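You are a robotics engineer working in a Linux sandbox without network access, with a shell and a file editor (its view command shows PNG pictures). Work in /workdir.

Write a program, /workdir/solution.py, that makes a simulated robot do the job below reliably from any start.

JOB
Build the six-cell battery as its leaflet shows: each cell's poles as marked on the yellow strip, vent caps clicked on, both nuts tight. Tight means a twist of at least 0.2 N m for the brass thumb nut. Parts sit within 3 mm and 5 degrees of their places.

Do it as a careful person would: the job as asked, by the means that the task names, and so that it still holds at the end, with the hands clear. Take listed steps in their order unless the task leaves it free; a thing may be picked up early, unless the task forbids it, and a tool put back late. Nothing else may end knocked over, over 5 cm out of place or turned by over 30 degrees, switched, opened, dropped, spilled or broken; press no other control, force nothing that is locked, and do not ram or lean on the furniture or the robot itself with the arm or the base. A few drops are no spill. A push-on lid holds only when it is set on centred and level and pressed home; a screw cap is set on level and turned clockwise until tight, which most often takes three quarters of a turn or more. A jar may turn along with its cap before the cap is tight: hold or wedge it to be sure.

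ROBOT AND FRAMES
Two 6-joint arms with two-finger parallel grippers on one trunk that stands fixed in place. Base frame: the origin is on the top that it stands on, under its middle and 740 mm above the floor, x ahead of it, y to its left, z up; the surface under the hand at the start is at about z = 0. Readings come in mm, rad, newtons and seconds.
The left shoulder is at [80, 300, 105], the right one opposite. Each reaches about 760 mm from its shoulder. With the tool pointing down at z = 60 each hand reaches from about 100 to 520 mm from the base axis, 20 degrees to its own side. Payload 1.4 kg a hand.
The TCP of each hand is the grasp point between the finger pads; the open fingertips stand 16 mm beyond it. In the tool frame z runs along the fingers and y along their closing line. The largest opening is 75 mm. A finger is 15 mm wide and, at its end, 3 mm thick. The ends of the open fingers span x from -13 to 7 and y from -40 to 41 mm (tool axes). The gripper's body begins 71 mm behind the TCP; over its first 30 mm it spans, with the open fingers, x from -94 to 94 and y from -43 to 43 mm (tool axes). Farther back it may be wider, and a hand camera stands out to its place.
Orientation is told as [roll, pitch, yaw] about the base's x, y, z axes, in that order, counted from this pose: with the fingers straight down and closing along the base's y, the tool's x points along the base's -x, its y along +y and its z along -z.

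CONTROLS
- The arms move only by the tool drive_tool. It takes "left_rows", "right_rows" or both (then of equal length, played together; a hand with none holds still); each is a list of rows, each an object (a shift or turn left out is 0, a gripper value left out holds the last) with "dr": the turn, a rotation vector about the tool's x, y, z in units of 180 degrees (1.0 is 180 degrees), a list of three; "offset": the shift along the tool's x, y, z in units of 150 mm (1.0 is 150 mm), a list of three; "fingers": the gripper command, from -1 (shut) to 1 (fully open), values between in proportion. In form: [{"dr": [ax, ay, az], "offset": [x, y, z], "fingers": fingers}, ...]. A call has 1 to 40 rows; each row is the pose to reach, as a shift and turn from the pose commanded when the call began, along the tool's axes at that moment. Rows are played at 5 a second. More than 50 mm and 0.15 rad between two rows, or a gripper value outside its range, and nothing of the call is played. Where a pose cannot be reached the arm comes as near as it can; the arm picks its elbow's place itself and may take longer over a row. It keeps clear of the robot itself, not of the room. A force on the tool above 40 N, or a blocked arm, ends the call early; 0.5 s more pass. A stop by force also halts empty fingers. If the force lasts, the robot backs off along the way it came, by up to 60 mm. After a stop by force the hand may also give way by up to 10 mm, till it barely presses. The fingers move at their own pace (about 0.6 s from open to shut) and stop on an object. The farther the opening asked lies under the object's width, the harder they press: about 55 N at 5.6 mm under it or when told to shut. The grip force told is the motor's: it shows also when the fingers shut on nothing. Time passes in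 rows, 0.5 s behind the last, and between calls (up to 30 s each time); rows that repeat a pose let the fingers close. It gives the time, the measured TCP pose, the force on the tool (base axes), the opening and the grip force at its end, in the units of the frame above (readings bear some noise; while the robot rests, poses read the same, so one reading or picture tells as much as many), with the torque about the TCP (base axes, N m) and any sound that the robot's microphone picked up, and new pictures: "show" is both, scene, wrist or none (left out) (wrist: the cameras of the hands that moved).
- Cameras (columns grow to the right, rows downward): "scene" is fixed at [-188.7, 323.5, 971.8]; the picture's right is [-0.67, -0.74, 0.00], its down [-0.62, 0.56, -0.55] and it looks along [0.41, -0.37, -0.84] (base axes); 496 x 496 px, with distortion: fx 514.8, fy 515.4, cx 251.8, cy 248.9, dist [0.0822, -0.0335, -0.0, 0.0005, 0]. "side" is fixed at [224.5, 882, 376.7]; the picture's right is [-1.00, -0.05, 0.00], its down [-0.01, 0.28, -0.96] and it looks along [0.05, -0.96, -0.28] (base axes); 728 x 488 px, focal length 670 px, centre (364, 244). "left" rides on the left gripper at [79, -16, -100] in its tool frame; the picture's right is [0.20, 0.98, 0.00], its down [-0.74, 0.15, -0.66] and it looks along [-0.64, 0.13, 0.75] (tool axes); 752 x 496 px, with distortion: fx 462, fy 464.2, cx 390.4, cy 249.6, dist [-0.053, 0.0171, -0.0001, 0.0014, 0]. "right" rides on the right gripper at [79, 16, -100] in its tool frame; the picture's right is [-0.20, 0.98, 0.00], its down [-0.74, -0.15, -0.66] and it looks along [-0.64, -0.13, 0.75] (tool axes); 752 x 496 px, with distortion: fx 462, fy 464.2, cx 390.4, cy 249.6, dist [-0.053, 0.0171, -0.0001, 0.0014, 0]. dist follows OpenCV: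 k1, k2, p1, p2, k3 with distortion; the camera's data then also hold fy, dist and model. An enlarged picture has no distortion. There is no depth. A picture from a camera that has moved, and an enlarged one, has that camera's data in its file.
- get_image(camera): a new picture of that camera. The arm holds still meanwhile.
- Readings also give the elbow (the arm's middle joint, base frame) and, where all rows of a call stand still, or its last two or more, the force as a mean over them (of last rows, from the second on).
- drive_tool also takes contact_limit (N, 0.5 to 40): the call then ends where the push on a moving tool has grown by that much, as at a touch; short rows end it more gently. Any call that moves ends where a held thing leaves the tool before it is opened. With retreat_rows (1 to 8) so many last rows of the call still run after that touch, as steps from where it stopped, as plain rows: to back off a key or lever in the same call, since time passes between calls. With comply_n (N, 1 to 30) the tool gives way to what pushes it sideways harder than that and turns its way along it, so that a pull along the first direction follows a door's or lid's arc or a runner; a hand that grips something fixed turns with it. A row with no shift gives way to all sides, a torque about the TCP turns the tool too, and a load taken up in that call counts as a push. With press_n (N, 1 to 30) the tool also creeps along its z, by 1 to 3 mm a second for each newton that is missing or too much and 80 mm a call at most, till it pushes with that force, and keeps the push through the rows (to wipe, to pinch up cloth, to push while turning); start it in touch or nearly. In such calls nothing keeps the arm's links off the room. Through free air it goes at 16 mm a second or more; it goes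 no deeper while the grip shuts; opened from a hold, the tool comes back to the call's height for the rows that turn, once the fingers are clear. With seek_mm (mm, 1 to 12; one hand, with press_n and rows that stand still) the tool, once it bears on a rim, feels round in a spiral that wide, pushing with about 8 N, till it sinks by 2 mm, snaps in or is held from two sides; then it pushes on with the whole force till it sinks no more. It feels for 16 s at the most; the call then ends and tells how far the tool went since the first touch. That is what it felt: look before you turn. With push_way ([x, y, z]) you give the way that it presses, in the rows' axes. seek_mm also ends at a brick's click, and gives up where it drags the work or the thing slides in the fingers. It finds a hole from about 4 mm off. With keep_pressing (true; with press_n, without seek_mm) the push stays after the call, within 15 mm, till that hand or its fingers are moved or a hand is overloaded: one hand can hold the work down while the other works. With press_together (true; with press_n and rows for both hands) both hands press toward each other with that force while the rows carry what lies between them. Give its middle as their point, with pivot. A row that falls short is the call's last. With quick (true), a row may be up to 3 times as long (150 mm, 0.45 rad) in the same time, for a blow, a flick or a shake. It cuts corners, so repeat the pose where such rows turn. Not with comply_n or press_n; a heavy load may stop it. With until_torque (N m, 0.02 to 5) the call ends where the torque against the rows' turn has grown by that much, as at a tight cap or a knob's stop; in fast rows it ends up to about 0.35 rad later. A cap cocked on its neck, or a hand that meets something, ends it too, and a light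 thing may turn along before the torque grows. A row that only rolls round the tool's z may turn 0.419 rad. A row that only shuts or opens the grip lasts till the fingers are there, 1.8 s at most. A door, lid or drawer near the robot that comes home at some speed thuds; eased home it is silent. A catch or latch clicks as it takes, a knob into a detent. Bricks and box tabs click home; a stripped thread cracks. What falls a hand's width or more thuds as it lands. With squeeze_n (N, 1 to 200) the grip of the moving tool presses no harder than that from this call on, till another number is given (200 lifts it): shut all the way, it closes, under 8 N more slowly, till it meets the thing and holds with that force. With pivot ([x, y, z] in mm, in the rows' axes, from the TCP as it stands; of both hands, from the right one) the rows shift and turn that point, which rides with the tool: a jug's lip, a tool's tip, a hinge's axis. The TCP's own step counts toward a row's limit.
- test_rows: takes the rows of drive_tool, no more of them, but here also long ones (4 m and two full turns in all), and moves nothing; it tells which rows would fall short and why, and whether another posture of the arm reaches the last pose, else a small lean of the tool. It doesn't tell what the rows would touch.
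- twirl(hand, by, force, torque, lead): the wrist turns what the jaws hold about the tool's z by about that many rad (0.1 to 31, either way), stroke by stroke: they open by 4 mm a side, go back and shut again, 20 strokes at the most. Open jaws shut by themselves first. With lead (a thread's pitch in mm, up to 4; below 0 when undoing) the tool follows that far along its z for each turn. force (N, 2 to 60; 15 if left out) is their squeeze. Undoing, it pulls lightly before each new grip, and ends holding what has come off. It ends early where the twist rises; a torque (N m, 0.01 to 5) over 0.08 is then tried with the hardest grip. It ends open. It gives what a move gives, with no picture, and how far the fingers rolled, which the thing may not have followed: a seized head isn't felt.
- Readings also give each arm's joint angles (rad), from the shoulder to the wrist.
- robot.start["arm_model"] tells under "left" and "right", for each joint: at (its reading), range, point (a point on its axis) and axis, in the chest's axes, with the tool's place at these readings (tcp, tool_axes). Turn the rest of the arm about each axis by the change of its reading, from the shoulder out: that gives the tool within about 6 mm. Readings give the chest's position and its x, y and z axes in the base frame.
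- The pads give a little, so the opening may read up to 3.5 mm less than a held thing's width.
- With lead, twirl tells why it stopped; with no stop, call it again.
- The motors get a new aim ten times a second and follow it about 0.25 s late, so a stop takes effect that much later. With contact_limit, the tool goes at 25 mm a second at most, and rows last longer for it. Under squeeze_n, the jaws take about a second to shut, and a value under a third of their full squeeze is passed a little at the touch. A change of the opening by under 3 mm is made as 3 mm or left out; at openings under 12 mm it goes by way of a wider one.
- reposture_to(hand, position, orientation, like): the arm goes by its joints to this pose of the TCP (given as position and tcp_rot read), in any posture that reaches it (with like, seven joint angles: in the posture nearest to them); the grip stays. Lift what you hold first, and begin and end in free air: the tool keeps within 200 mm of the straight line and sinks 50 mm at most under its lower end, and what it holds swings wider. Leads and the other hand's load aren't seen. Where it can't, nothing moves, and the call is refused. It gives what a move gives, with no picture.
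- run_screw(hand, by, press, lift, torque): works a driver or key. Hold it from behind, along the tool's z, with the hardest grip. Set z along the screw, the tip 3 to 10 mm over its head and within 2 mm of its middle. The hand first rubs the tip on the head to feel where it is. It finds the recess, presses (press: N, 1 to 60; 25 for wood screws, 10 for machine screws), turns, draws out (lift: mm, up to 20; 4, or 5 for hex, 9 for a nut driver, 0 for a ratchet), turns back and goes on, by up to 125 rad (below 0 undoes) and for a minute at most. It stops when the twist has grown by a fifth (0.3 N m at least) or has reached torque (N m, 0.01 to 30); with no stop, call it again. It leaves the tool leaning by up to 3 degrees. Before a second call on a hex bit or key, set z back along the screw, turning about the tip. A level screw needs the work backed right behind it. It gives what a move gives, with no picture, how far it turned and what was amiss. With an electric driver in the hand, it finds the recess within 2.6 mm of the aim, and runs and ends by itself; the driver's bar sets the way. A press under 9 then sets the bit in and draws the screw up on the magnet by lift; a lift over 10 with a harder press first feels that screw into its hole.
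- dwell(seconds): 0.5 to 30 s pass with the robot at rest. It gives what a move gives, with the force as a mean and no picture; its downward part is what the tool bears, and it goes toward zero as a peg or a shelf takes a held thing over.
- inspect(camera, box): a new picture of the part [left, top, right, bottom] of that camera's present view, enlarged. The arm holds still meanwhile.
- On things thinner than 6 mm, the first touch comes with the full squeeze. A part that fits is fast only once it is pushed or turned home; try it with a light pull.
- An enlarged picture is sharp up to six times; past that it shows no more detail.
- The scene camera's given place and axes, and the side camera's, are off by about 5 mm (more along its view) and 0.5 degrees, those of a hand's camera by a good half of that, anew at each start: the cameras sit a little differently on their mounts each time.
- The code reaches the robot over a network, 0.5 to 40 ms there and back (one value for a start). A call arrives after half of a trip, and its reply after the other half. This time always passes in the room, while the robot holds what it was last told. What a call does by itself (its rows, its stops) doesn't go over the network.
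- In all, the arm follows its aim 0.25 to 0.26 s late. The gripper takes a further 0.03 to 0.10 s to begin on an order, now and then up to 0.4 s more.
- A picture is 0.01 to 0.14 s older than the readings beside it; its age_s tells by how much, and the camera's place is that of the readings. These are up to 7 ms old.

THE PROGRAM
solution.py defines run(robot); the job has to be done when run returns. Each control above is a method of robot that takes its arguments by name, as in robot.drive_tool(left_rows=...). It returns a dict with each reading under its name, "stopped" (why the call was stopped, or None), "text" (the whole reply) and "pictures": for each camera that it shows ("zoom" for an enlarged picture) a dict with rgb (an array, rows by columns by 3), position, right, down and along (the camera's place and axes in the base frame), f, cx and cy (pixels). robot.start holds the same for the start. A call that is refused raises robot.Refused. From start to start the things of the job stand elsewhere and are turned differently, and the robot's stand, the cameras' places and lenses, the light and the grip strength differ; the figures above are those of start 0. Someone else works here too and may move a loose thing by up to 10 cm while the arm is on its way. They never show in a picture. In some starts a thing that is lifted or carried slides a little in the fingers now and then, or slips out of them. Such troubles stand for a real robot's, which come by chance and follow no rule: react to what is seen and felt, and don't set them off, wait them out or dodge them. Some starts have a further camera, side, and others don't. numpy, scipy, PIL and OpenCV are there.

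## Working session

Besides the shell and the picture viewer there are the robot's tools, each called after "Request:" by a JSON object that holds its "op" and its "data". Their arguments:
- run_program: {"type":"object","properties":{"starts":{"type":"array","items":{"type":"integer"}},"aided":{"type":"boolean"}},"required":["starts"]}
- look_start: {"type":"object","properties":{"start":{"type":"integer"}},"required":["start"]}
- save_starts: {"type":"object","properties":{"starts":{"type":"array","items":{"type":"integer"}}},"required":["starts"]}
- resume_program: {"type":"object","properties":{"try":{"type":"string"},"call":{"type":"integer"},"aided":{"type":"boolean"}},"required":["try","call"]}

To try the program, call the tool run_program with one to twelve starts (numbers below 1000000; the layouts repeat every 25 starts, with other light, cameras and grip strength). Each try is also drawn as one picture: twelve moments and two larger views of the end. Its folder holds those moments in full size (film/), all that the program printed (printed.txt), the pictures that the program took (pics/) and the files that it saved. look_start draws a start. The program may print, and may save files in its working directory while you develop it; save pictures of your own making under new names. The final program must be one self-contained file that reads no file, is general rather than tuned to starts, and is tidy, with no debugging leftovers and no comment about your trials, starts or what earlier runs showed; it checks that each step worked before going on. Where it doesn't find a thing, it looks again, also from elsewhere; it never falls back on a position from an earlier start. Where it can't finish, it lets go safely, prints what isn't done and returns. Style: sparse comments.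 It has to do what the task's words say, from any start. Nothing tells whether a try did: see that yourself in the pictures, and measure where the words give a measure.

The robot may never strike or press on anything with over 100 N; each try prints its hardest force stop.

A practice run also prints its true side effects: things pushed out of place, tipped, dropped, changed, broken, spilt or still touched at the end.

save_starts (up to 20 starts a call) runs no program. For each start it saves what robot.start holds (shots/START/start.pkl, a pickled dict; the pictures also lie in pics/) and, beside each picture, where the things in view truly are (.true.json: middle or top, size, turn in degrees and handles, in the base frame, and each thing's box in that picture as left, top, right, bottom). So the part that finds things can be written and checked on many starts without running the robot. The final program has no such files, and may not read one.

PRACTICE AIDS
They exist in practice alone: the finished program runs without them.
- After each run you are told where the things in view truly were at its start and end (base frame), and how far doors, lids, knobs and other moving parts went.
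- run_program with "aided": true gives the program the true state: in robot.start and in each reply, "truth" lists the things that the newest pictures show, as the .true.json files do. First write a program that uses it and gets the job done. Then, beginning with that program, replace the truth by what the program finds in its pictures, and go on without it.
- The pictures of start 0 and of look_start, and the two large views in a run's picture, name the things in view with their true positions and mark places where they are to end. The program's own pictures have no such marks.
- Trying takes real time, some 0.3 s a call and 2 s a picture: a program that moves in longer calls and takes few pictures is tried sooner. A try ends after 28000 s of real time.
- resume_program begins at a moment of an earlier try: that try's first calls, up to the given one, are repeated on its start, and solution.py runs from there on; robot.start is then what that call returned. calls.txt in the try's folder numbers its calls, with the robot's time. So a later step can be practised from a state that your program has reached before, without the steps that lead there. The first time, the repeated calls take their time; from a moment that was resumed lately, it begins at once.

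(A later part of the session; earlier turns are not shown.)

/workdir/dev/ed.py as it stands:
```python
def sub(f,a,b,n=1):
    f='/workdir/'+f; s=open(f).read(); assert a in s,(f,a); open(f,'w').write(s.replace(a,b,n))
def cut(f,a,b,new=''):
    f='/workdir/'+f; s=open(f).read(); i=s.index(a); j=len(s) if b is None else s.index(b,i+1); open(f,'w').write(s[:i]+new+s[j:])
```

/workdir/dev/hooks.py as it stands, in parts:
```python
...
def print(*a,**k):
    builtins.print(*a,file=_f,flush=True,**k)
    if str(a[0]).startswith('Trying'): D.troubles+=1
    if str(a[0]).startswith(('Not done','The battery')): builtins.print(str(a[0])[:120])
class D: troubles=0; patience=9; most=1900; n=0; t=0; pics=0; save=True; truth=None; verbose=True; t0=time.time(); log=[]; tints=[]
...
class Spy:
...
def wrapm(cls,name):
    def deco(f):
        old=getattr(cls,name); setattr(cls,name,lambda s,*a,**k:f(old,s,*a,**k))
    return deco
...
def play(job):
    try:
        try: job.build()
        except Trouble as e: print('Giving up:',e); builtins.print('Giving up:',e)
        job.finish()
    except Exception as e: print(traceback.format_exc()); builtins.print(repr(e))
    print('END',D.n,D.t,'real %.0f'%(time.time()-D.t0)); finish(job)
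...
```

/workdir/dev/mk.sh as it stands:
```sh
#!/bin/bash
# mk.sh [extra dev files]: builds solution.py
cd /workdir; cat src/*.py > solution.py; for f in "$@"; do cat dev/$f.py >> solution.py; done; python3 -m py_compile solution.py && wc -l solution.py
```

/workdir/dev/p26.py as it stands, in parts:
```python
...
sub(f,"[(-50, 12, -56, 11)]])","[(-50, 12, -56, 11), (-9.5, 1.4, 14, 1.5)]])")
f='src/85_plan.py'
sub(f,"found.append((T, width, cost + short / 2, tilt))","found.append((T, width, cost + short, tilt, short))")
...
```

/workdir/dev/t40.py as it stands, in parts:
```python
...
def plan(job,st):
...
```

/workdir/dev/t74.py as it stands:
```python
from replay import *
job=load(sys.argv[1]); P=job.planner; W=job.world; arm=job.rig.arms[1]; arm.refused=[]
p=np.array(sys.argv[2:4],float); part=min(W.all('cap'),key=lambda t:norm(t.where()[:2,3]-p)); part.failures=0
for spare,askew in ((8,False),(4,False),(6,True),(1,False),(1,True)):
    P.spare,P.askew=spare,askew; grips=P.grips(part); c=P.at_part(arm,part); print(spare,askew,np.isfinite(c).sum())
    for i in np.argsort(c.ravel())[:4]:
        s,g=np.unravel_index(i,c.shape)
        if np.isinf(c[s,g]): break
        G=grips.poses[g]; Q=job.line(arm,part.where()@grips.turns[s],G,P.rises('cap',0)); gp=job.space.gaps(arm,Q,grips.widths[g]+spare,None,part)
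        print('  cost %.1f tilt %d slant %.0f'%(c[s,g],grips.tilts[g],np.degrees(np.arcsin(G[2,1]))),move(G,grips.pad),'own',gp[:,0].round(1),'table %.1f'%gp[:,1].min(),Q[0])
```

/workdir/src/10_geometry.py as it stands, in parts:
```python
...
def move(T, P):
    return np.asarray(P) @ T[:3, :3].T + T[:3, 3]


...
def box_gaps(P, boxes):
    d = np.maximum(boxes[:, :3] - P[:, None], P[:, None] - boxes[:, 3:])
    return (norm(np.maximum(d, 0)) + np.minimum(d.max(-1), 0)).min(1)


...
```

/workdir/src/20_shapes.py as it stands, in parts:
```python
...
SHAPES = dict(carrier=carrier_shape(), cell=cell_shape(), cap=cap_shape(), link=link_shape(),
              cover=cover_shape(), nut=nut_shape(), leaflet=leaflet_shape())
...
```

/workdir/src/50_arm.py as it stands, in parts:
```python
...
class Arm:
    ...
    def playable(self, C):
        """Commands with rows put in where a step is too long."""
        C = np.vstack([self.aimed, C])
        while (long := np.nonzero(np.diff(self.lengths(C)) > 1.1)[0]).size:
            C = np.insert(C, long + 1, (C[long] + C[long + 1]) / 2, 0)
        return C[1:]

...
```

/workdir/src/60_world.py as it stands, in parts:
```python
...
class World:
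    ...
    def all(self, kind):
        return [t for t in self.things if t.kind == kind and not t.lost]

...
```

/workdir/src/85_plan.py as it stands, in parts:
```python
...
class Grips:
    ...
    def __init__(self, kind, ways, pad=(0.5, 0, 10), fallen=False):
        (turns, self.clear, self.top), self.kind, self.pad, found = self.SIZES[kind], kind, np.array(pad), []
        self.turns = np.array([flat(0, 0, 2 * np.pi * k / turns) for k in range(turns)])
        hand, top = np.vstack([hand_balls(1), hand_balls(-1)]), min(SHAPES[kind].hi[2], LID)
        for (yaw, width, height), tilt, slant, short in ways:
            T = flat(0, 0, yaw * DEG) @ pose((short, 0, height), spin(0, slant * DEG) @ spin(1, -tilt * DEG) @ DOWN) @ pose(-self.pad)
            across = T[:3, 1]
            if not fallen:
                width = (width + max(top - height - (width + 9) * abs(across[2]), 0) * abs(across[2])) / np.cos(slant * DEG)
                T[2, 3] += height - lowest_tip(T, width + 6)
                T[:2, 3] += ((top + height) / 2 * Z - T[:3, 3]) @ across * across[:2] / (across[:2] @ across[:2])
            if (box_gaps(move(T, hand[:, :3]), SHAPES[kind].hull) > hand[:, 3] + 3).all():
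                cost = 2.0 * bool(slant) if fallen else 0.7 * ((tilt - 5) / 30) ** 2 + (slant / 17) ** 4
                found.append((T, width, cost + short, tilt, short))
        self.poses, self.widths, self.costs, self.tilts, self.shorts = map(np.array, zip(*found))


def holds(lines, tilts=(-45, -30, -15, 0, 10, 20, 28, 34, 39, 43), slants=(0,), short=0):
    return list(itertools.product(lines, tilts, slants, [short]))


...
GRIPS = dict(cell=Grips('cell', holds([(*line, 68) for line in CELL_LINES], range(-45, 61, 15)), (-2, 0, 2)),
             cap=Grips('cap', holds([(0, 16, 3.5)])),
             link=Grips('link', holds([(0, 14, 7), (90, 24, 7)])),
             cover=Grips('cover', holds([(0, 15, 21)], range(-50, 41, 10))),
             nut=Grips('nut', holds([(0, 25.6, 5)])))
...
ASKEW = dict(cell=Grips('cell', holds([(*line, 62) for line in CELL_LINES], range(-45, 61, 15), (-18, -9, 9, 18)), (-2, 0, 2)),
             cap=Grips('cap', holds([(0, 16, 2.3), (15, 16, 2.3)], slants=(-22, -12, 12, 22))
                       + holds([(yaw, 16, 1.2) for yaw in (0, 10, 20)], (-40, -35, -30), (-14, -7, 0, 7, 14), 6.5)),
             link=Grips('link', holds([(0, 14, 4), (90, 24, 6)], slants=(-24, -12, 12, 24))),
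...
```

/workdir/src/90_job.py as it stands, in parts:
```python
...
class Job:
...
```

```bash
cd /workdir && export OMP_NUM_THREADS=1 && cat > dev/p27.py <<'E'
from ed import *
f='src/85_plan.py'
sub(f,"            across = T[:3, 1]\n","            across, cost = T[:3, 1], 2.0 * bool(slant)\n")
sub(f,"""            if (box_gaps(move(T, hand[:, :3]), SHAPES[kind].hull) > hand[:, 3] + 3).all():
                cost = 2.0 * bool(slant) if fallen else 0.7 * ((tilt - 5) / 30) ** 2 + (slant / 17) ** 4
""","""                upper = move(T, np.linspace((-12, 0, 16), (6, 0, 16), 19) + np.sign(across[2]) * width / 2 * Y)
                bite = top - upper[abs(upper @ np.cross(Z, across)).argmin(), 2]
                cost = 0.7 * ((tilt - 5) / 30) ** 2 + (slant / 17) ** 4 + max(5.5 - bite, 0) ** 2 / 2
            if (box_gaps(move(T, hand[:, :3]), SHAPES[kind].hull) > hand[:, 3] + 3).all():
""")
sub(f,"holds([(0, 16, 2.3), (15, 16, 2.3)], slants=(-22, -12, 12, 22))","holds([(0, 16, 1.5), (15, 16, 1.5)], (-38, -30, -22, -15, 0, 10, 20, 28, 34, 39, 43), (-21, -11, 11, 21))")
sub(f,"(-40, -35, -30), (-14, -7, 0, 7, 14), 6.5))","(-38, -34, -30), (-12, -6, 0, 6, 12), 6))")
E
cd dev && python3 p27.py && cd .. && PYTHONPATH=$PYTHONPATH:dev python3 dev/t74.py runs/041_start162/job0392.pkl -10 -291; PYTHONPATH=$PYTHONPATH:dev python3 dev/t74.py /tmp/sv139.pkl 130 -338;PYTHONPATH=$PYTHONPATH:dev python3 dev/t74.py /tmp/sv138.pkl 134 -303; PYTHONPATH=$PYTHONPATH:dev python3 -c "
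from lib import *
for k,g in GRIPS.items(): print(k,g.tilts[:10],g.costs[:10])"; dev/mk.sh hooks r_res
```

```text
8 False 0
4 False 0
6 True 0
1 False 0
1 True 17
  cost 23.3 tilt -30 slant -6 [ 5.81  1.61 13.96] own [-1.5 -0.9  0.9 16.3 34.2 40. ] table 7.9 [ 2.64  0.04  2.45  1.21  0.08 -0.23]
  cost 23.4 tilt -38 slant -6 [ 5.41  2.69 14.93] own [-0.9  0.7  4.  19.5 31.8 40. ] table 8.1 [ 2.73  0.2   2.38  1.25  0.07 -0.16]
  cost 25.3 tilt -34 slant -6 [ 5.8   1.67 14.48] own [-1.5 -1.1  1.  16.7 34.  40. ] table 8.0 [ 2.62  0.12  2.42  1.23  0.09 -0.21]
  cost 27.7 tilt -38 slant -6 [ 5.79  1.71 14.93] own [-1.8 -1.1  1.1 17.1 34.  40. ] table 8.1 [ 2.61  0.19  2.39  1.25  0.1  -0.2 ]
8 False 0
4 False 0
6 True 23
  cost 10.3 tilt -15 slant -21 [ 0.    2.45 14.98] own [ 2.6  5.3  8.8 22.9 39.4 40. ] table 7.5 [-0.54 -0.12  2.5   1.11 -0.16 -0.56]
  cost 10.4 tilt -15 slant -21 [-0.63  2.36 14.98] own [ 2.2  3.4  5.2 18.  36.2 40. ] table 7.5 [-0.38 -0.14  2.51  1.1  -0.2  -0.47]
  cost 12.1 tilt -22 slant -21 [ 0.    2.88 16.11] own [ 6.8  9.3 11.7 26.  39.4 40. ] table 7.7 [-0.61 -0.01  2.45  1.13 -0.12 -0.51]
  cost 12.2 tilt -22 slant -21 [-0.75  2.78 16.11] own [ 5.2  7.  10.7 25.9 40.  40. ] table 7.7 [-0.44 -0.01  2.46  1.12 -0.16 -0.43]
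1 False 0
1 True 31
  cost 9.8 tilt -15 slant -21 [ 0.    2.45 14.98] own [ 3.7  6.2  9.6 23.8 40.  40. ] table 8.4 [-0.54 -0.12  2.5   1.11 -0.16 -0.56]
  cost 10.3 tilt -15 slant -21 [-0.63  2.36 14.98] own [ 2.2  3.4  5.2 18.  36.2 40. ] table 8.4 [-0.38 -0.14  2.51  1.1  -0.2  -0.47]
  cost 11.4 tilt -15 slant -21 [-0.63  2.36 14.98] own [ 1.6  2.6  4.7 18.1 35.2 40. ] table 8.4 [-0.71 -0.12  2.5   1.12 -0.12 -0.65]
  cost 11.7 tilt -22 slant -21 [ 0.    2.88 16.11] own [ 8.9 11.3 13.8 27.  40.  40. ] table 8.6 [-0.61 -0.01  2.45  1.13 -0.12 -0.51]
8 False 0
4 False 2
  cost 7.2 tilt -30 slant 0 [ 0.    0.   14.95] own [ 0.3  0.4  0.4 13.1 32.9 40. ] table 10.0 [-0.67 -0.02  2.51  1.14  0.13 -0.28]
  cost 32.3 tilt -45 slant 0 [ 0.    0.   16.58] own [ 1.7 -0.3 -1.6 11.4 32.6 40. ] table 1.0 [-0.73  0.28  2.41  1.2   0.17 -0.19]
6 True 69
  cost 3.6 tilt -22 slant -11 [-0.28  1.04 14.15] own [ 5.7  6.9  8.3 22.4 40.  40. ] table 7.8 [-0.31 -0.07  2.48  1.16 -0.04 -0.46]
  cost 4.1 tilt -15 slant -11 [-0.22  0.82 12.95] own [ 2.8  3.9  6.5 21.7 40.  40. ] table 7.6 [-0.24 -0.2   2.53  1.14 -0.07 -0.52]
  cost 4.2 tilt -30 slant 11 [ 0.   -1.31 15.32] own [ 5.   8.   7.3 19.6 36.8 40. ] table 7.9 [ 0.56  0.04  2.46  1.18 -0.13  0.58]
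  cost 4.2 tilt -30 slant -11 [-0.34  1.26 15.32] own [ 5.8  5.9  7.  21.4 40.  40. ] table 8.0 [-0.37  0.08  2.43  1.18 -0.   -0.41]
1 False 2
  cost 4.0 tilt -30 slant 0 [ 0.    0.   14.95] own [ 1.1  1.3  1.3 14.2 33.9 40. ] table 10.0 [-0.67 -0.02  2.51  1.14  0.13 -0.28]
  cost 27.9 tilt -45 slant 0 [ 0.    0.   16.58] own [ 2.5  0.6 -0.7 12.4 33.7 40. ] table 1.0 [-0.73  0.28  2.41  1.2   0.17 -0.19]
1 True 104
  cost 3.4 tilt -22 slant -11 [-0.28  1.04 14.15] own [ 6.9  8.1  9.4 23.5 40.  40. ] table 8.2 [-0.31 -0.07  2.48  1.16 -0.04 -0.46]
  cost 3.7 tilt -15 slant -11 [-0.22  0.82 12.95] own [ 4.   5.2  7.6 22.9 40.  40. ] table 8.0 [-0.24 -0.2   2.53  1.14 -0.07 -0.52]
  cost 3.9 tilt -22 slant 11 [ 0.   -1.08 14.15] own [ 5.1  4.2  4.3 17.2 36.2 40. ] table 8.2 [ 0.49 -0.1   2.5   1.16 -0.08  0.65]
  cost 4.0 tilt -30 slant -11 [-0.34  1.26 15.32] own [ 7.   7.1  8.1 22.5 40.  40. ] table 8.4 [-0.37  0.08  2.43  1.18 -0.   -0.41]
cell [-45 -30 -15   0  15  30  45  60 -45 -30] [1.94 0.95 0.31 0.02 0.08 0.49 1.24 2.35 1.94 0.95]
cap [-45 -30 -15   0  10  20  28  34  39  43] [1.94 0.95 0.31 0.02 0.02 0.17 0.41 0.65 0.9  1.12]
link [-45 -30 -15   0  10  20  28  34  39  43] [1.94 0.95 0.31 0.02 0.02 0.17 0.41 0.65 0.9  1.12]
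cover [-50 -40 -30 -20 -10   0  10  20  30  40] [2.35 1.57 0.95 0.49 0.17 0.02 0.02 0.17 0.49 0.95]
nut [-45 -30 -15   0  10  20  28  34  39  43] [1.95 0.95 0.31 0.02 0.02 0.17 0.41 0.65 0.9  1.12]
2666 solution.py
```

Request:
{"op": "resume_program", "data": {"try": "037_start162", "call": 385}}

```text
start 162: the program ran to its end; ended at 856 s after 89 calls; force stops 0; side effects: nb link0 is still touched; picture: runs/043_start162/film.png
truly, at the start (base frame, mm): blue cell carrier middle [284.0, -33.0, 72.0], turned -92.0 degrees; wet cell middle [196.0, 225.0, 53.0], turned 67.0 degrees; wet cell middle [231.0, 322.0, 53.0], turned 85.0 degrees; wet cell middle [182.0, 1.0, 53.0], turned -10.0 degrees; wet cell middle [355.0, 392.0, 53.0], turned 165.0 degrees; wet cell middle [442.0, 200.0, 53.0], turned 2.0 degrees; wet cell middle [267.0, 252.0, 53.0], turned -179.0 degrees; cell link middle [279.0, -306.0, 12.0], turned -145.0 degrees; cell link middle [214.0, -79.0, 12.0], turned -86.0 degrees; cell link middle [63.0, -142.0, 12.0], turned 85.0 degrees; cell link middle [196.0, -387.0, 12.0], turned -140.0 degrees; cell link middle [122.0, -101.0, 12.0], turned -81.0 degrees; clear cover middle [424.0, -22.0, 20.0], turned -87.0 degrees; vent cap middle [204.0, -189.0, 8.0], turned -55.0 degrees; vent cap middle [160.0, -145.0, 8.0], turned -13.0 degrees; vent cap middle [-10.0, -291.0, 8.0], turned 13.0 degrees
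truly, at the end (base frame, mm): blue cell carrier middle [284.0, -33.0, 72.0], turned -92.0 degrees; wet cell middle [280.0, -138.0, 61.0], turned 88.0 degrees; wet cell middle [283.0, -54.0, 61.0], turned 88.0 degrees; wet cell middle [281.0, -96.0, 61.0], turned -92.0 degrees; wet cell middle [286.0, 30.0, 61.0], turned 88.0 degrees; wet cell middle [287.0, 72.0, 61.0], turned -92.0 degrees; wet cell middle [285.0, -12.0, 61.0], turned -92.0 degrees; cell link middle [279.0, -306.0, 75.0], turned -145.0 degrees; cell link middle [214.0, -79.0, 12.0], turned -86.0 degrees; cell link middle [63.0, -142.0, 12.0], turned 85.0 degrees; cell link middle [196.0, -387.0, 12.0], turned -140.0 degrees; cell link middle [122.0, -101.0, 12.0], turned -81.0 degrees; clear cover middle [424.0, -22.0, 20.0], turned -87.0 degrees; vent cap middle [287.0, 72.0, 106.0], turned -116.0 degrees; vent cap middle [286.0, 30.0, 106.0], turned 19.0 degrees; vent cap middle [285.0, -12.0, 106.0], turned -153.0 degrees
SystemError('enough')
```

```bash
cd /workdir && cut -c1-220 runs/043_start162/log.txt | head -70
```

```text
ADVANCE 385 t=636 cpu=2 done 11 things 22
  choose 385-385 0.9s none
  choose 385-385 0.6s none
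  choose 385-385 3.6s cost 22.1 right cap at [ -11. -292.] -> ['vent cap 3']
   look 387 W lin=76 cap=82 lin!29 nut!9
Trying again: no way to take the cap as it now lies
RECOVER 387 650.4 [('right', array([ -71., -304.,   85.]), 40.5)]
   look 389 W lin!24 nut!27
ADVANCE 389 t=659 cpu=15 done 11 things 22
  choose 389-389 0.7s none
  choose 389-389 0.8s none
  choose 389-389 6.7s none
  choose 389-389 0.8s none
  choose 389-389 7.5s cost 26.0 right cap at [ -10. -291.] -> ['vent cap 3']
   look 391 W lin=73 cap=74 lin=61 nut!8
   look 393 W lin=68 cap=74
Trying again: the right arm fell short of its aim
RECOVER 394 687.3 [('right', array([ -22., -282.,   37.]), 18.6)]
   look 396 W lin=80 cap=85
ADVANCE 396 t=690 cpu=37 done 11 things 22
  choose 396-396 0.6s none
  choose 396-396 0.7s none
  choose 396-396 3.6s none
  choose 396-396 0.6s none
  choose 396-396 6.0s cost 28.1 right cap at [ -11. -291.] -> ['vent cap 3']
   look 399 W lin=76 cap=77 lin!44
   look 401 W lin=72 cap=80
   settle 401 1 [ 6.8 -5.3  0.2 -0.1  0.3  1.3] -> [-0.3 -0.9  0.3  0.5  1.2  0.6] True
   settle 403 0 [ 0.7 -0.8  0.9  0.   0.1  0.1] -> [ 0.7 -0.8  0.9  0.   0.1  0.1] True
  hold 404-404 0.0s w 15.0 q [ 2.69  0.14  2.41  1.23  0.07 -0.18]
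   look 410 W lin=79 cap=77 lin!35
  take 396-410 5.8s w 30.9 in hand [ -48.6  -267.83    0.  ] [0. 0. 1.]
ADVANCE 410 t=724 cpu=54 done 11 things 22
  choose 410-410 1.5s cost 9.5 right cap at [ -49. -268.] -> ['vent cap 3']
   look 412 W lin=71 cap=76 nut!10 nut!8
   look 414 W lin=74 cap=81
   settle 414 0 [-0.2 -1.  -0.2  0.2  0.  -0. ] -> [-0.2 -1.  -0.2  0.2  0.  -0. ] True
   settle 415 0 [ 0.3 -0.1  1.  -0.   0.1  0.1] -> [ 0.3 -0.1  1.  -0.   0.1  0.1] True
  hold 416-416 0.0s w 14.4 q [ 2.43  0.13  2.34  1.2   0.19 -0.23]
   look 418 W lin=74 cap=78
  take 410-418 1.5s w 14.4 in hand [-4.72 -0.   21.28] [ 0.49  0.   -0.87]
   look 421 W car=80 cel!82 lin=54 cel!0 lin=93 cap=91 lin=52 nut!0
   look 423 W lin=67 cap=94
   look 429 W car=80 cel!70 lin=64 cel!0 lin=87 lin!34 cap=97 nut!13
  check 427-429 0.7s a free spot off [ 2.38 -0.    0.    0.  ] rel [-1.18 -2.07 -0.  ]
ADVANCE 429 t=779 cpu=83 done 11 things 22
  choose 429-429 1.5s cost 5.7 right cap at [ 168. -179.] -> ['vent cap 3']
   look 431 W car=66 cov=83 cel=81 cel!0 lin=78 cel!0 cap=65
   forget cap [ 168.19 -178.57   -0.  ]
   look 433 W car=54 cel!0 cel!0 cap!25
Trying again: the cap is not under the hand
RECOVER 433 793.7 [('right', array([ 169., -182.,   37.]), 38.4)]
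   found cap [ 180. -112.] z 8 up [-0.  0.  1.] 0.66 call 435
   look 435 W car=71 cel=79 cel=72 cel=71 cel!75 cov!0 cel!0 cap=61
ADVANCE 435 t=796 cpu=89 done 11 things 22
  choose 435-435 1.4s cost 3.3 right cap at [ 180. -112.] -> ['vent cap 3']
   look 437 W car=71 cov!0 cel=82 cel=77 cel=61 cel=69 cap=83 cap=61
   look 439 W car=90 cov!0 cel=69 cap=86
   settle 439 1 [ 1.4  0.  -0.  -0.   0.2 -4.1] -> [ 1.8  1.5  0.6 -0.9  0.1 -0.7] True
   settle 441 1 [-1.  -2.1  1.  -0.4  0.2  0.1] -> [ 0.2 -0.7  0.8 -0.2  0.1  0. ] True
  hold 443-443 0.0s w 14.4 q [ 1.15 -0.18  2.41  0.8  -0.44 -1.23]
   look 445 W car=76 cov!86 cap=76
  take 435-445 3.0s w 14.4 in hand [ 5.45  0.03 19.39] [-0.47  0.   -0.88]
   look 447 W car=80 cov=76 cel=83 cel=82 cel=81 cel=83 cap=75
   look 449 W car!31 cov=80 cel=74 cap=76
   settle 449 6 [-0.4 -0.1 -4.2  0.7 -0.4  0.4] -> [ 0.3 -0.4 -0.9  1.6 -0.5 -0.5] True
   look 456 W car!26 cov=82 cel=73 cap=73
   settle 456 0 [-0.4  0.3 -1.1  1.7 -0.4 -0.3] -> [-0.4  0.3 -1.1  1.7 -0.4 -0.3] True
   SOUND 460 heard: snap
  insert 449-461 0.5s vent cap 3 True off [0.57 0.42 2.56 0.  ] rel [-0.45  0.35  0.42] F [ 0.7 -0.3  1.8] q [ 0.99  0.25  1.57  1.13 -0.38 -0.92]
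```

```bash
cd /workdir && export OMP_NUM_THREADS=1 && cat > dev/p28.py <<'E'
from ed import *
f='src/85_plan.py'
sub(f,"slants=(0,), short=0):\n    return list(itertools.product(lines, tilts, slants, [short]))","slants=(0,), shorts=(0,)):\n    return list(itertools.product(lines, tilts, slants, shorts))")
sub(f,"(-38, -34, -30), (-12, -6, 0, 6, 12), 6))","(-37, -32), (-12, -6, 0, 6, 12), (6, 8.5)))")
E
cd dev && python3 p28.py && cd .. && PYTHONPATH=$PYTHONPATH:dev python3 dev/t74.py runs/041_start162/job0392.pkl -10 -291; grep -A4 "left the tool; the\|left the fingers" runs/03[2-7]*/log.txt | grep -v "Trying again: the . *arm was\|look" | cut -c6-210 | grep -v "Trying" | head -90
```

```text
8 False 0
4 False 0
6 True 7
  cost 24.5 tilt -37 slant -6 [ 7.76  3.54 14.82] own [ 0.5  2.3  5.7 20.2 32.6 40. ] table 7.8 [ 2.74  0.19  2.37  1.25  0.06 -0.16]
  cost 24.6 tilt -32 slant -6 [ 8.27  2.07 14.22] own [-0.6  0.   2.1 17.7 40.  40. ] table 7.7 [ 2.63  0.09  2.43  1.22  0.08 -0.22]
  cost 29.8 tilt -32 slant -12 [ 8.5  1.5 15.5] own [ 1.   3.7  7.9 22.3 34.  40. ] table 7.7 [ 2.94  0.12  2.39  1.24 -0.03 -0.24]
  cost 31.2 tilt -37 slant -6 [ 8.25  2.14 14.82] own [-0.9 -0.1  2.3 18.2 40.  40. ] table 7.8 [ 2.61  0.18  2.39  1.24  0.09 -0.2 ]
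1 False 0
1 True 28
  cost 19.8 tilt -32 slant -6 [ 8.27  2.07 14.22] own [ 0.5  1.   3.1 18.7 40.  40. ] table 8.0 [ 2.63  0.09  2.43  1.22  0.08 -0.22]
  cost 22.6 tilt -37 slant -6 [ 5.41  2.68 14.82] own [-0.8  0.8  3.9 19.2 31.7 40. ] table 8.0 [ 2.74  0.18  2.38  1.25  0.06 -0.16]
  cost 22.9 tilt -37 slant -6 [ 7.76  3.54 14.82] own [ 0.9  3.   6.3 20.2 32.6 40. ] table 8.0 [ 2.74  0.19  2.37  1.25  0.06 -0.16]
  cost 24.2 tilt -32 slant -6 [ 5.8   1.64 14.22] own [-1.5 -1.   0.9 16.5 34.1 40. ] table 8.0 [ 2.63  0.08  2.43  1.22  0.08 -0.22]
032_start104/log.txt:   STOP 179 stopped in row 6 (left hand): the held thing left the tool; the commanded pose is now the measured one
032_start104/log.txt-RECOVER 179 340.7 [('left', array([518., 176., 188.]), 0.0)]
032_start104/log.txt-   forget cell [523.25 173.77 102.93]

034_start108/log.txt:   STOP 125 stopped in row 6 (left hand): the held thing left the tool; the commanded pose is now the measured one
034_start108/log.txt-RECOVER 125 213.0 [('left', array([237.,  91., 193.]), 0.0)]
034_start108/log.txt-   forget cell [238.04  88.67 108.81]

034_start110/log.txt:   STOP 40 stopped in row 5 (right hand): the held thing left the tool; the commanded pose is now the measured one
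034_start110/log.txt-RECOVER 40 69.1 [('right', array([179., -17., 183.]), 0.0)]
034_start110/log.txt-   forget cell [180.57 -15.03  98.16]
034_start110/log.txt-   found cap [317.  57.] z 42 up [-0.77  0.12 -0.62] 0.74 call 44

034_start110/log.txt:   STOP 170 stopped in row 6 (left hand): the held thing left the tool; the commanded pose is now the measured one
034_start110/log.txt-RECOVER 170 275.4 [('left', array([558., 211., 160.]), 0.0)]
034_start110/log.txt-   forget cell [566.33 211.78  75.3 ]
034_start110/log.txt-   found cell [619. 249.] z 16 up [ 1.  0. -0.] 0.74 call 176

034_start113/log.txt:   STOP 37 stopped in row 5 (right hand): the held thing left the tool; the commanded pose is now the measured one
034_start113/log.txt-RECOVER 37 70.2 [('right', array([ 93., -74., 175.]), 0.0)]
034_start113/log.txt-   forget cell [ 94.54 -70.38  90.27]
034_start113/log.txt-   found nut [176. -23.] z 8 up [-0. -0.  1.] 0.87 call 41

034_start113/log.txt:   STOP 184 stopped in row 17 (left hand): the held thing left the tool; the commanded pose is now the measured one
034_start113/log.txt-   SOUND 184 heard: thud
034_start113/log.txt-RECOVER 184 318.1 [('left', array([122.,  11., 179.]), 0.0)]
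034_start113/log.txt-   forget cell [123.41   6.37  94.08]
034_start113/log.txt-   forget nut [168.39 -15.69  12.7 ]

036_start135/log.txt:   STOP 186 stopped in row 6 (right hand): the held thing left the tool; the commanded pose is now the measured one
036_start135/log.txt-RECOVER 186 327.5 [('right', array([176.,   1., 197.]), 0.0)]
036_start135/log.txt-   forget cell [179.     5.66 111.08]
036_start135/log.txt-   found cell [140. 106.] z 26 up [-0. -1. -0.] 0.63 call 192

036_start135/log.txt:   STOP 222 stopped in row 11 (left hand): the held thing left the tool; the commanded pose is now the measured one
036_start135/log.txt-   SOUND 222 heard: thud
036_start135/log.txt-RECOVER 222 434.5 [('left', array([146., -17., 224.]), 0.0)]
036_start135/log.txt-   forget cell [175.89 -85.37 200.1 ]
036_start135/log.txt-   found cell [ 66. -66.] z 16 up [ 1.  0. -0.] 0.81 call 228

036_start135/log.txt:   STOP 248 stopped in row 14 (left hand): the held thing left the tool; the commanded pose is now the measured one
036_start135/log.txt-RECOVER 248 490.7 [('left', array([180.,  -3., 114.]), 0.0)]
036_start135/log.txt-   forget cell [178.74  -4.17  26.24]

037_start142/log.txt:   STOP 214 stopped in row 5 (right hand): the held thing left the tool; the commanded pose is now the measured one
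037_start142/log.txt-RECOVER 214 387.9 [('right', array([ 125., -178.,  165.]), 0.0)]
037_start142/log.txt-   forget cell [ 124.95 -174.88   79.01]
037_start142/log.txt-   found cell [ 125. -179.] z 53 up [ 0. -0.  1.] 0.90 call 218

037_start163/log.txt:   STOP 67 stopped in row 5 (right hand): the held thing left the tool; the commanded pose is now the measured one
037_start163/log.txt-RECOVER 67 138.0 [('right', array([ 95., -76., 179.]), 0.0)]
037_start163/log.txt-   forget cell [ 96.56 -72.79  95.19]
037_start163/log.txt-   found cell [ 95. -74.] z 53 up [ 0. -0.  1.] 0.73 call 73

037_start163/log.txt:   STOP 403 stopped in row 3 (right hand): the held thing left the tool; the commanded pose is now the measured one
037_start163/log.txt-RECOVER 403 674.4 [('right', array([ 624., -444.,   62.]), 0.0)]
037_start163/log.txt-   forget cap [ 633.22 -434.27   38.01]
037_start163/log.txt-  route 407-407 0.7s margin 13

037_start164/log.txt:   STOP 187 stopped in row 6 (left hand): the held thing left the tool; the commanded pose is now the measured one
037_start164/log.txt-   SOUND 187 heard: thud
037_start164/log.txt-RECOVER 187 304.9 [('left', array([ 212., -129.,  167.]), 0.0)]
037_start164/log.txt-   forget cap [ 213.82 -134.48  146.55]
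037_start164/log.txt-   found cap [ 221. -220.] z 26 up [-0.86 -0.23  0.46] 0.75 call 191
```

```bash
cd /workdir && cat dev/r_job.py dev/sum.sh && cat > dev/r_drop.py <<'E'
import re
class DR: count={}; due=None; rng=np.random.default_rng(int(re.findall(r'\d+',os.getcwd())[-1]))
DR.plan={k:(int(DR.rng.integers(1,n+1)),int(DR.rng.random()<.3)) for k,n,p in (('cell',6,1),('cap',6,1),('link',5,1),('cover',1,.5),('nut',2,.6)) if DR.rng.random()<p}
@wrapm(Job,'take')
def _(old,s,arm,part,later):
    DR.count[part.kind]=DR.count.get(part.kind,0)+0; return old(s,arm,part,later)
@wrapm(Job,'hold')
def _(old,s,arm,part):
    r=old(s,arm,part); k=part.kind; DR.count[k]=DR.count.get(k,0)+1
    if DR.plan.get(k,(0,))[0]==DR.count[k]: DR.due=DR.plan[k][1]; DR.carry=DR.due
    return r
@wrapm(Rig,'drive')
def _(old,s,arm,C,**k):
    if DR.due is None or not arm.held or len(C)<6: return old(s,arm,C,**k)
    if DR.due: DR.due-=1; return old(s,arm,C,**k)
    DR.due=None; C=arm.playable(C)[:40]; at=int(DR.rng.integers(2,max(len(C)-3,3)) if DR.carry else DR.rng.integers(2,5)); C=C[:at+2]; plain=arm.rows; w=arm.width
    def rows(C):
        R=plain(C)
        for r in R[at:]: r['fingers']=min((w+7)/37.5-1,1)
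        return R
    arm.rows=rows; print('DROPPING',arm.held.kind,'carry' if DR.carry else 'lift',D.n)
    try: old(s,arm,C,**k)
    finally: del arm.rows
    return old(s,arm,[arm.aimed]*5)
def run(robot):
    D.patience=16; D.most=2300; print('PLAN',DR.plan)
    play(Job(Spy(robot)))
E
dev/mk.sh hooks r_drop
```

```text
def run(robot): play(Job(Spy(robot)))
#!/bin/bash
for d in /workdir/runs/$1; do echo "== $(basename $d)"; grep -h "Trying\|Giving\|STOP\|Not done\|The battery\|^END\|Error\|RECOVER\|insert.* False\|heard: [^s]\|not back" $d/log.txt | cut -c1-${2:-170}; done
2685 solution.py
```

Request:
{"op": "run_program", "data": {"starts": [168,169,170,171,172,173], "aided": true}}

```text
start 168: the program ran to its end; ended at 2008 s after 1086 calls; force stops 0; side effects: none; picture: runs/044_start168/film.png
truly, at the start (base frame, mm): blue cell carrier middle [355.0, 95.0, 72.0], turned 89.0 degrees; wet cell middle [136.0, 56.0, 53.0], turned -72.0 degrees; wet cell middle [543.0, 414.0, 53.0], turned -114.0 degrees; wet cell middle [469.0, 301.0, 53.0], turned 50.0 degrees; wet cell middle [252.0, 100.0, 53.0], turned -5.0 degrees; wet cell middle [212.0, 237.0, 53.0], turned 118.0 degrees; wet cell middle [303.0, 387.0, 53.0], turned 125.0 degrees; cell link middle [263.0, -380.0, 12.0], turned 64.0 degrees; cell link middle [103.0, -47.0, 12.0], turned -83.0 degrees; cell link middle [468.0, -227.0, 12.0], turned 146.0 degrees; cell link middle [335.0, -254.0, 12.0], turned 115.0 degrees; cell link middle [169.0, -303.0, 12.0], turned -134.0 degrees; clear cover middle [454.0, 42.0, 20.0], turned -92.0 degrees; vent cap middle [243.0, 29.0, 8.0], turned 45.0 degrees; vent cap middle [646.0, -300.0, 8.0], turned -170.0 degrees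; vent cap middle [321.0, -140.0, 8.0], turned 9.0 degrees
truly, at the end (base frame, mm): blue cell carrier middle [355.0, 96.0, 72.0], turned 89.0 degrees; wet cell middle [356.0, 201.0, 60.0], turned -91.0 degrees; wet cell middle [354.0, 32.0, 60.0], turned -91.0 degrees; wet cell middle [355.0, 117.0, 61.0], turned -91.0 degrees; wet cell middle [354.0, 75.0, 61.0], turned 89.0 degrees; wet cell middle [354.0, -9.0, 61.0], turned 89.0 degrees; wet cell middle [356.0, 159.0, 60.0], turned 89.0 degrees; cell link middle [371.0, 54.0, 112.0], turned -91.0 degrees; cell link middle [336.0, 12.0, 113.0], turned -90.0 degrees; cell link middle [337.0, 96.0, 113.0], turned -91.0 degrees; cell link middle [339.0, 181.0, 112.0], turned 90.0 degrees; cell link middle [372.0, 137.0, 112.0], turned 90.0 degrees; clear cover middle [355.0, 97.0, 144.0], turned -91.0 degrees; vent cap middle [356.0, 201.0, 106.0], turned -40.0 degrees; vent cap middle [355.0, 75.0, 106.0], turned -164.0 degrees; vent cap middle [354.0, 32.0, 106.0], turned 12.0 degrees
The battery is built.

start 169: the program ran to its end; ended at 3853 s after 1804 calls; force stops 0; side effects: none; picture: runs/044_start169/film.png
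truly, at the start (base frame, mm): blue cell carrier middle [344.0, 4.0, 72.0], turned -96.0 degrees; wet cell middle [123.0, 101.0, 53.0], turned -13.0 degrees; wet cell middle [248.0, 329.0, 53.0], turned -76.0 degrees; wet cell middle [270.0, 440.0, 53.0], turned -13.0 degrees; wet cell middle [385.0, 295.0, 53.0], turned -123.0 degrees; wet cell middle [153.0, 183.0, 53.0], turned 1.0 degrees; wet cell middle [462.0, 249.0, 53.0], turned -30.0 degrees; cell link middle [298.0, -272.0, 12.0], turned -118.0 degrees; cell link middle [150.0, -154.0, 12.0], turned 128.0 degrees; cell link middle [350.0, -361.0, 12.0], turned 146.0 degrees; cell link middle [235.0, -161.0, 12.0], turned -180.0 degrees; cell link middle [457.0, -203.0, 12.0], turned -45.0 degrees; clear cover middle [453.0, 2.0, 20.0], turned -88.0 degrees; vent cap middle [243.0, 112.0, 8.0], turned -109.0 degrees; vent cap middle [537.0, -307.0, 8.0], turned 124.0 degrees; vent cap middle [390.0, -256.0, 8.0], turned -135.0 degrees
truly, at the end (base frame, mm): blue cell carrier middle [344.0, 4.0, 72.0], turned -96.0 degrees; wet cell middle [338.0, -59.0, 60.0], turned -96.0 degrees; wet cell middle [334.0, -100.0, 60.0], turned 84.0 degrees; wet cell middle [355.0, 109.0, 61.0], turned -96.0 degrees; wet cell middle [351.0, 67.0, 61.0], turned 84.0 degrees; wet cell middle [347.0, 25.0, 61.0], turned -96.0 degrees; wet cell middle [342.0, -17.0, 60.0], turned 84.0 degrees; cell link middle [371.0, 87.0, 113.0], turned -96.0 degrees; cell link middle [331.0, 49.0, 112.0], turned 84.0 degrees; cell link middle [353.0, -82.0, 112.0], turned -96.0 degrees; cell link middle [362.0, 3.0, 113.0], turned -97.0 degrees; cell link middle [322.0, -35.0, 112.0], turned 85.0 degrees; clear cover middle [345.0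, 5.0, 144.0], turned -96.0 degrees; vent cap middle [347.0, 25.0, 106.0], turned -167.0 degrees; vent cap middle [338.0, -59.0, 106.0], turned 110.0 degrees; vent cap middle [351.0, 67.0, 106.0], turned 168.0 degrees
The battery is built.

start 170: the program ran to its end; ended at 4141 s after 1646 calls; force stops 0; side effects: none; picture: runs/044_start170/film.png
truly, at the start (base frame, mm): blue cell carrier middle [340.0, -102.0, 72.0], turned -87.0 degrees; wet cell middle [364.0, 223.0, 53.0], turned 55.0 degrees; wet cell middle [22.0, 115.0, 53.0], turned -124.0 degrees; wet cell middle [194.0, -82.0, 53.0], turned 155.0 degrees; wet cell middle [196.0, 66.0, 53.0], turned 37.0 degrees; wet cell middle [438.0, 257.0, 53.0], turned 40.0 degrees; wet cell middle [569.0, 211.0, 53.0], turned -99.0 degrees; cell link middle [469.0, -486.0, 12.0], turned 173.0 degrees; cell link middle [178.0, -181.0, 12.0], turned -113.0 degrees; cell link middle [90.0, -450.0, 12.0], turned -144.0 degrees; cell link middle [173.0, -319.0, 12.0], turned 43.0 degrees; cell link middle [447.0, -323.0, 12.0], turned 81.0 degrees; clear cover middle [475.0, -55.0, 20.0], turned -90.0 degrees; vent cap middle [416.0, -137.0, 8.0], turned 99.0 degrees; vent cap middle [386.0, -416.0, 8.0], turned 99.0 degrees; vent cap middle [92.0, -131.0, 8.0], turned -29.0 degrees
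truly, at the end (base frame, mm): blue cell carrier middle [340.0, -102.0, 72.0], turned -87.0 degrees; wet cell middle [337.0, -39.0, 61.0], turned 93.0 degrees; wet cell middle [346.0, -206.0, 61.0], turned 93.0 degrees; wet cell middle [339.0, -81.0, 61.0], turned -87.0 degrees; wet cell middle [343.0, -164.0, 61.0], turned -87.0 degrees; wet cell middle [334.0, 3.0, 61.0], turned -87.0 degrees; wet cell middle [341.0, -123.0, 61.0], turned 93.0 degrees; cell link middle [469.0, -486.0, 12.0], turned 173.0 degrees; cell link middle [178.0, -181.0, 12.0], turned -113.0 degrees; cell link middle [173.0, -319.0, 12.0], turned 43.0 degrees; cell link middle [447.0, -323.0, 12.0], turned 81.0 degrees; clear cover middle [475.0, -55.0, 20.0], turned -90.0 degrees; vent cap middle [208.0, -82.0, 8.0], turned -25.0 degrees; vent cap middle [343.0, -164.0, 106.0], turned 104.0 degrees; vent cap middle [334.0, 3.0, 106.0], turned 97.0 degrees; vent cap middle [341.0, -123.0, 106.0], turned -96.0 degrees
Not done: vent cap 2 is not in place; link 1-2 is not in place; link 3-4 is not in place; link 5-6 is not in place; link

start 171: the program ran to its end; ended at 1874 s after 1084 calls; force stops 0; side effects: none; picture: runs/044_start171/film.png
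truly, at the start (base frame, mm): blue cell carrier middle [367.0, -143.0, 72.0], turned -94.0 degrees; wet cell middle [251.0, -253.0, 53.0], turned 117.0 degrees; wet cell middle [122.0, 135.0, 53.0], turned 23.0 degrees; wet cell middle [444.0, 148.0, 53.0], turned -178.0 degrees; wet cell middle [233.0, -69.0, 53.0], turned -68.0 degrees; wet cell middle [265.0, 174.0, 53.0], turned 17.0 degrees; wet cell middle [210.0, 238.0, 53.0], turned -1.0 degrees; cell link middle [365.0, -511.0, 12.0], turned -84.0 degrees; cell link middle [268.0, -377.0, 12.0], turned 74.0 degrees; cell link middle [159.0, -133.0, 12.0], turned -53.0 degrees; cell link middle [571.0, -464.0, 12.0], turned -63.0 degrees; cell link middle [252.0, -524.0, 12.0], turned 27.0 degrees; clear cover middle [469.0, -177.0, 20.0], turned -91.0 degrees; vent cap middle [499.0, -528.0, 8.0], turned -87.0 degrees; vent cap middle [183.0, -221.0, 8.0], turned -33.0 degrees; vent cap middle [306.0, -603.0, 8.0], turned -4.0 degrees
truly, at the end (base frame, mm): blue cell carrier middle [367.0, -143.0, 72.0], turned -94.0 degrees; wet cell middle [358.0, -248.0, 60.0], turned 86.0 degrees; wet cell middle [365.0, -164.0, 61.0], turned 85.0 degrees; wet cell middle [372.0, -81.0, 60.0], turned 85.0 degrees; wet cell middle [362.0, -207.0, 60.0], turned -94.0 degrees; wet cell middle [369.0, -122.0, 60.0], turned -94.0 degrees; wet cell middle [375.0, -39.0, 61.0], turned -95.0 degrees; cell link middle [391.0, -60.0, 113.0], turned 85.0 degrees; cell link middle [353.0, -101.0, 112.0], turned 86.0 degrees; cell link middle [385.0, -144.0, 113.0], turned -96.0 degrees; cell link middle [378.0, -228.0, 112.0], turned 86.0 degrees; cell link middle [346.0, -184.0, 112.0], turned -93.0 degrees; clear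 cover middle [368.0, -144.0, 144.0], turned -94.0 degrees; vent cap middle [365.0, -164.0, 106.0], turned -63.0 degrees; vent cap middle [372.0, -81.0, 106.0], turned -9.0 degrees; vent cap middle [375.0, -39.0, 106.0], turned 73.0 degrees
The battery is built.

start 172: the program ran to its end; ended at 2030 s after 1178 calls; force stops 0; side effects: none; picture: runs/044_start172/film.png
truly, at the start (base frame, mm): blue cell carrier middle [357.0, -206.0, 72.0], turned -97.0 degrees; wet cell middle [184.0, 68.0, 53.0], turned -101.0 degrees; wet cell middle [593.0, 51.0, 53.0], turned 83.0 degrees; wet cell middle [395.0, 91.0, 53.0], turned 38.0 degrees; wet cell middle [165.0, 182.0, 53.0], turned -116.0 degrees; wet cell middle [569.0, 114.0, 53.0], turned 93.0 degrees; wet cell middle [495.0, 202.0, 53.0], turned 89.0 degrees; cell link middle [194.0, -547.0, 12.0], turned 33.0 degrees; cell link middle [448.0, -454.0, 12.0], turned 102.0 degrees; cell link middle [225.0, -116.0, 12.0], turned -41.0 degrees; cell link middle [123.0, -418.0, 12.0], turned -51.0 degrees; cell link middle [328.0, -447.0, 12.0], turned 74.0 degrees; clear cover middle [480.0, -138.0, 20.0], turned -97.0 degrees; vent cap middle [185.0, -207.0, 8.0], turned -7.0 degrees; vent cap middle [439.0, -547.0, 8.0], turned -112.0 degrees; vent cap middle [184.0, -410.0, 8.0], turned -109.0 degrees
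truly, at the end (base frame, mm): blue cell carrier middle [357.0, -206.0, 72.0], turned -97.0 degrees; wet cell middle [370.0, -102.0, 61.0], turned -97.0 degrees; wet cell middle [355.0, -227.0, 60.0], turned 83.0 degrees; wet cell middle [360.0, -186.0, 60.0], turned -97.0 degrees; wet cell middle [350.0, -269.0, 60.0], turned -98.0 degrees; wet cell middle [365.0, -144.0, 60.0], turned 83.0 degrees; wet cell middle [344.0, -310.0, 60.0], turned 83.0 degrees; cell link middle [375.0, -209.0, 113.0], turned -98.0 degrees; cell link middle [385.0, -125.0, 113.0], turned -98.0 degrees; cell link middle [364.0, -291.0, 112.0], turned 83.0 degrees; cell link middle [345.0, -163.0, 112.0], turned -96.0 degrees; cell link middle [335.0, -245.0, 112.0], turned 84.0 degrees; clear cover middle [358.0, -207.0, 144.0], turned -97.0 degrees; vent cap middle [350.0, -269.0, 106.0], turned 26.0 degrees; vent cap middle [360.0, -186.0, 106.0], turned -155.0 degrees; vent cap middle [370.0, -102.0, 106.0], turned -142.0 degrees
The battery is built.

start 173: the program ran to its end; ended at 1587 s after 741 calls; force stops 0; side effects: none; picture: runs/044_start173/film.png
truly, at the start (base frame, mm): blue cell carrier middle [336.0, -168.0, 72.0], turned -83.0 degrees; wet cell middle [136.0, -167.0, 53.0], turned 82.0 degrees; wet cell middle [332.0, 227.0, 53.0], turned -81.0 degrees; wet cell middle [267.0, 54.0, 53.0], turned -135.0 degrees; wet cell middle [195.0, 107.0, 53.0], turned -154.0 degrees; wet cell middle [592.0, 165.0, 53.0], turned 85.0 degrees; wet cell middle [343.0, 47.0, 53.0], turned 16.0 degrees; cell link middle [477.0, -370.0, 12.0], turned -18.0 degrees; cell link middle [385.0, -451.0, 12.0], turned 165.0 degrees; cell link middle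 [332.0, -536.0, 12.0], turned 31.0 degrees; cell link middle [54.0, -511.0, 12.0], turned -105.0 degrees; cell link middle [174.0, -292.0, 12.0], turned -163.0 degrees; clear cover middle [465.0, -117.0, 20.0], turned 100.0 degrees; vent cap middle [452.0, -592.0, 8.0], turned -7.0 degrees; vent cap middle [235.0, -294.0, 8.0], turned 70.0 degrees; vent cap middle [202.0, -455.0, 8.0], turned -6.0 degrees
truly, at the end (base frame, mm): blue cell carrier middle [336.0, -168.0, 72.0], turned -83.0 degrees; wet cell middle [328.0, -106.0, 61.0], turned 97.0 degrees; wet cell middle [348.0, -273.0, 61.0], turned 97.0 degrees; wet cell middle [333.0, -148.0, 61.0], turned -83.0 degrees; wet cell middle [323.0, -64.0, 61.0], turned -83.0 degrees; wet cell middle [338.0, -189.0, 61.0], turned 96.0 degrees; wet cell middle [343.0, -231.0, 61.0], turned -83.0 degrees; cell link middle [363.0, -250.0, 113.0], turned -83.0 degrees; cell link middle [396.0, -111.0, 7.0], turned 26.0 degrees; cell link middle [352.0, -167.0, 113.0], turned -83.0 degrees; cell link middle [343.0, -83.0, 113.0], turned 96.0 degrees; cell link middle [312.0, -130.0, 113.0], turned 97.0 degrees; clear cover middle [465.0, -117.0, 20.0], turned 100.0 degrees; vent cap middle [333.0, -148.0, 106.0], turned 88.0 degrees; vent cap middle [348.0, -273.0, 106.0], turned 140.0 degrees; vent cap middle [343.0, -231.0, 106.0], turned 96.0 degrees
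Giving up: the link is not under the hand
Not done: link 4-5 is not in place; the cover is not in place; thumb nut 1 is not in place; thumb nut 2 is not in place;
```

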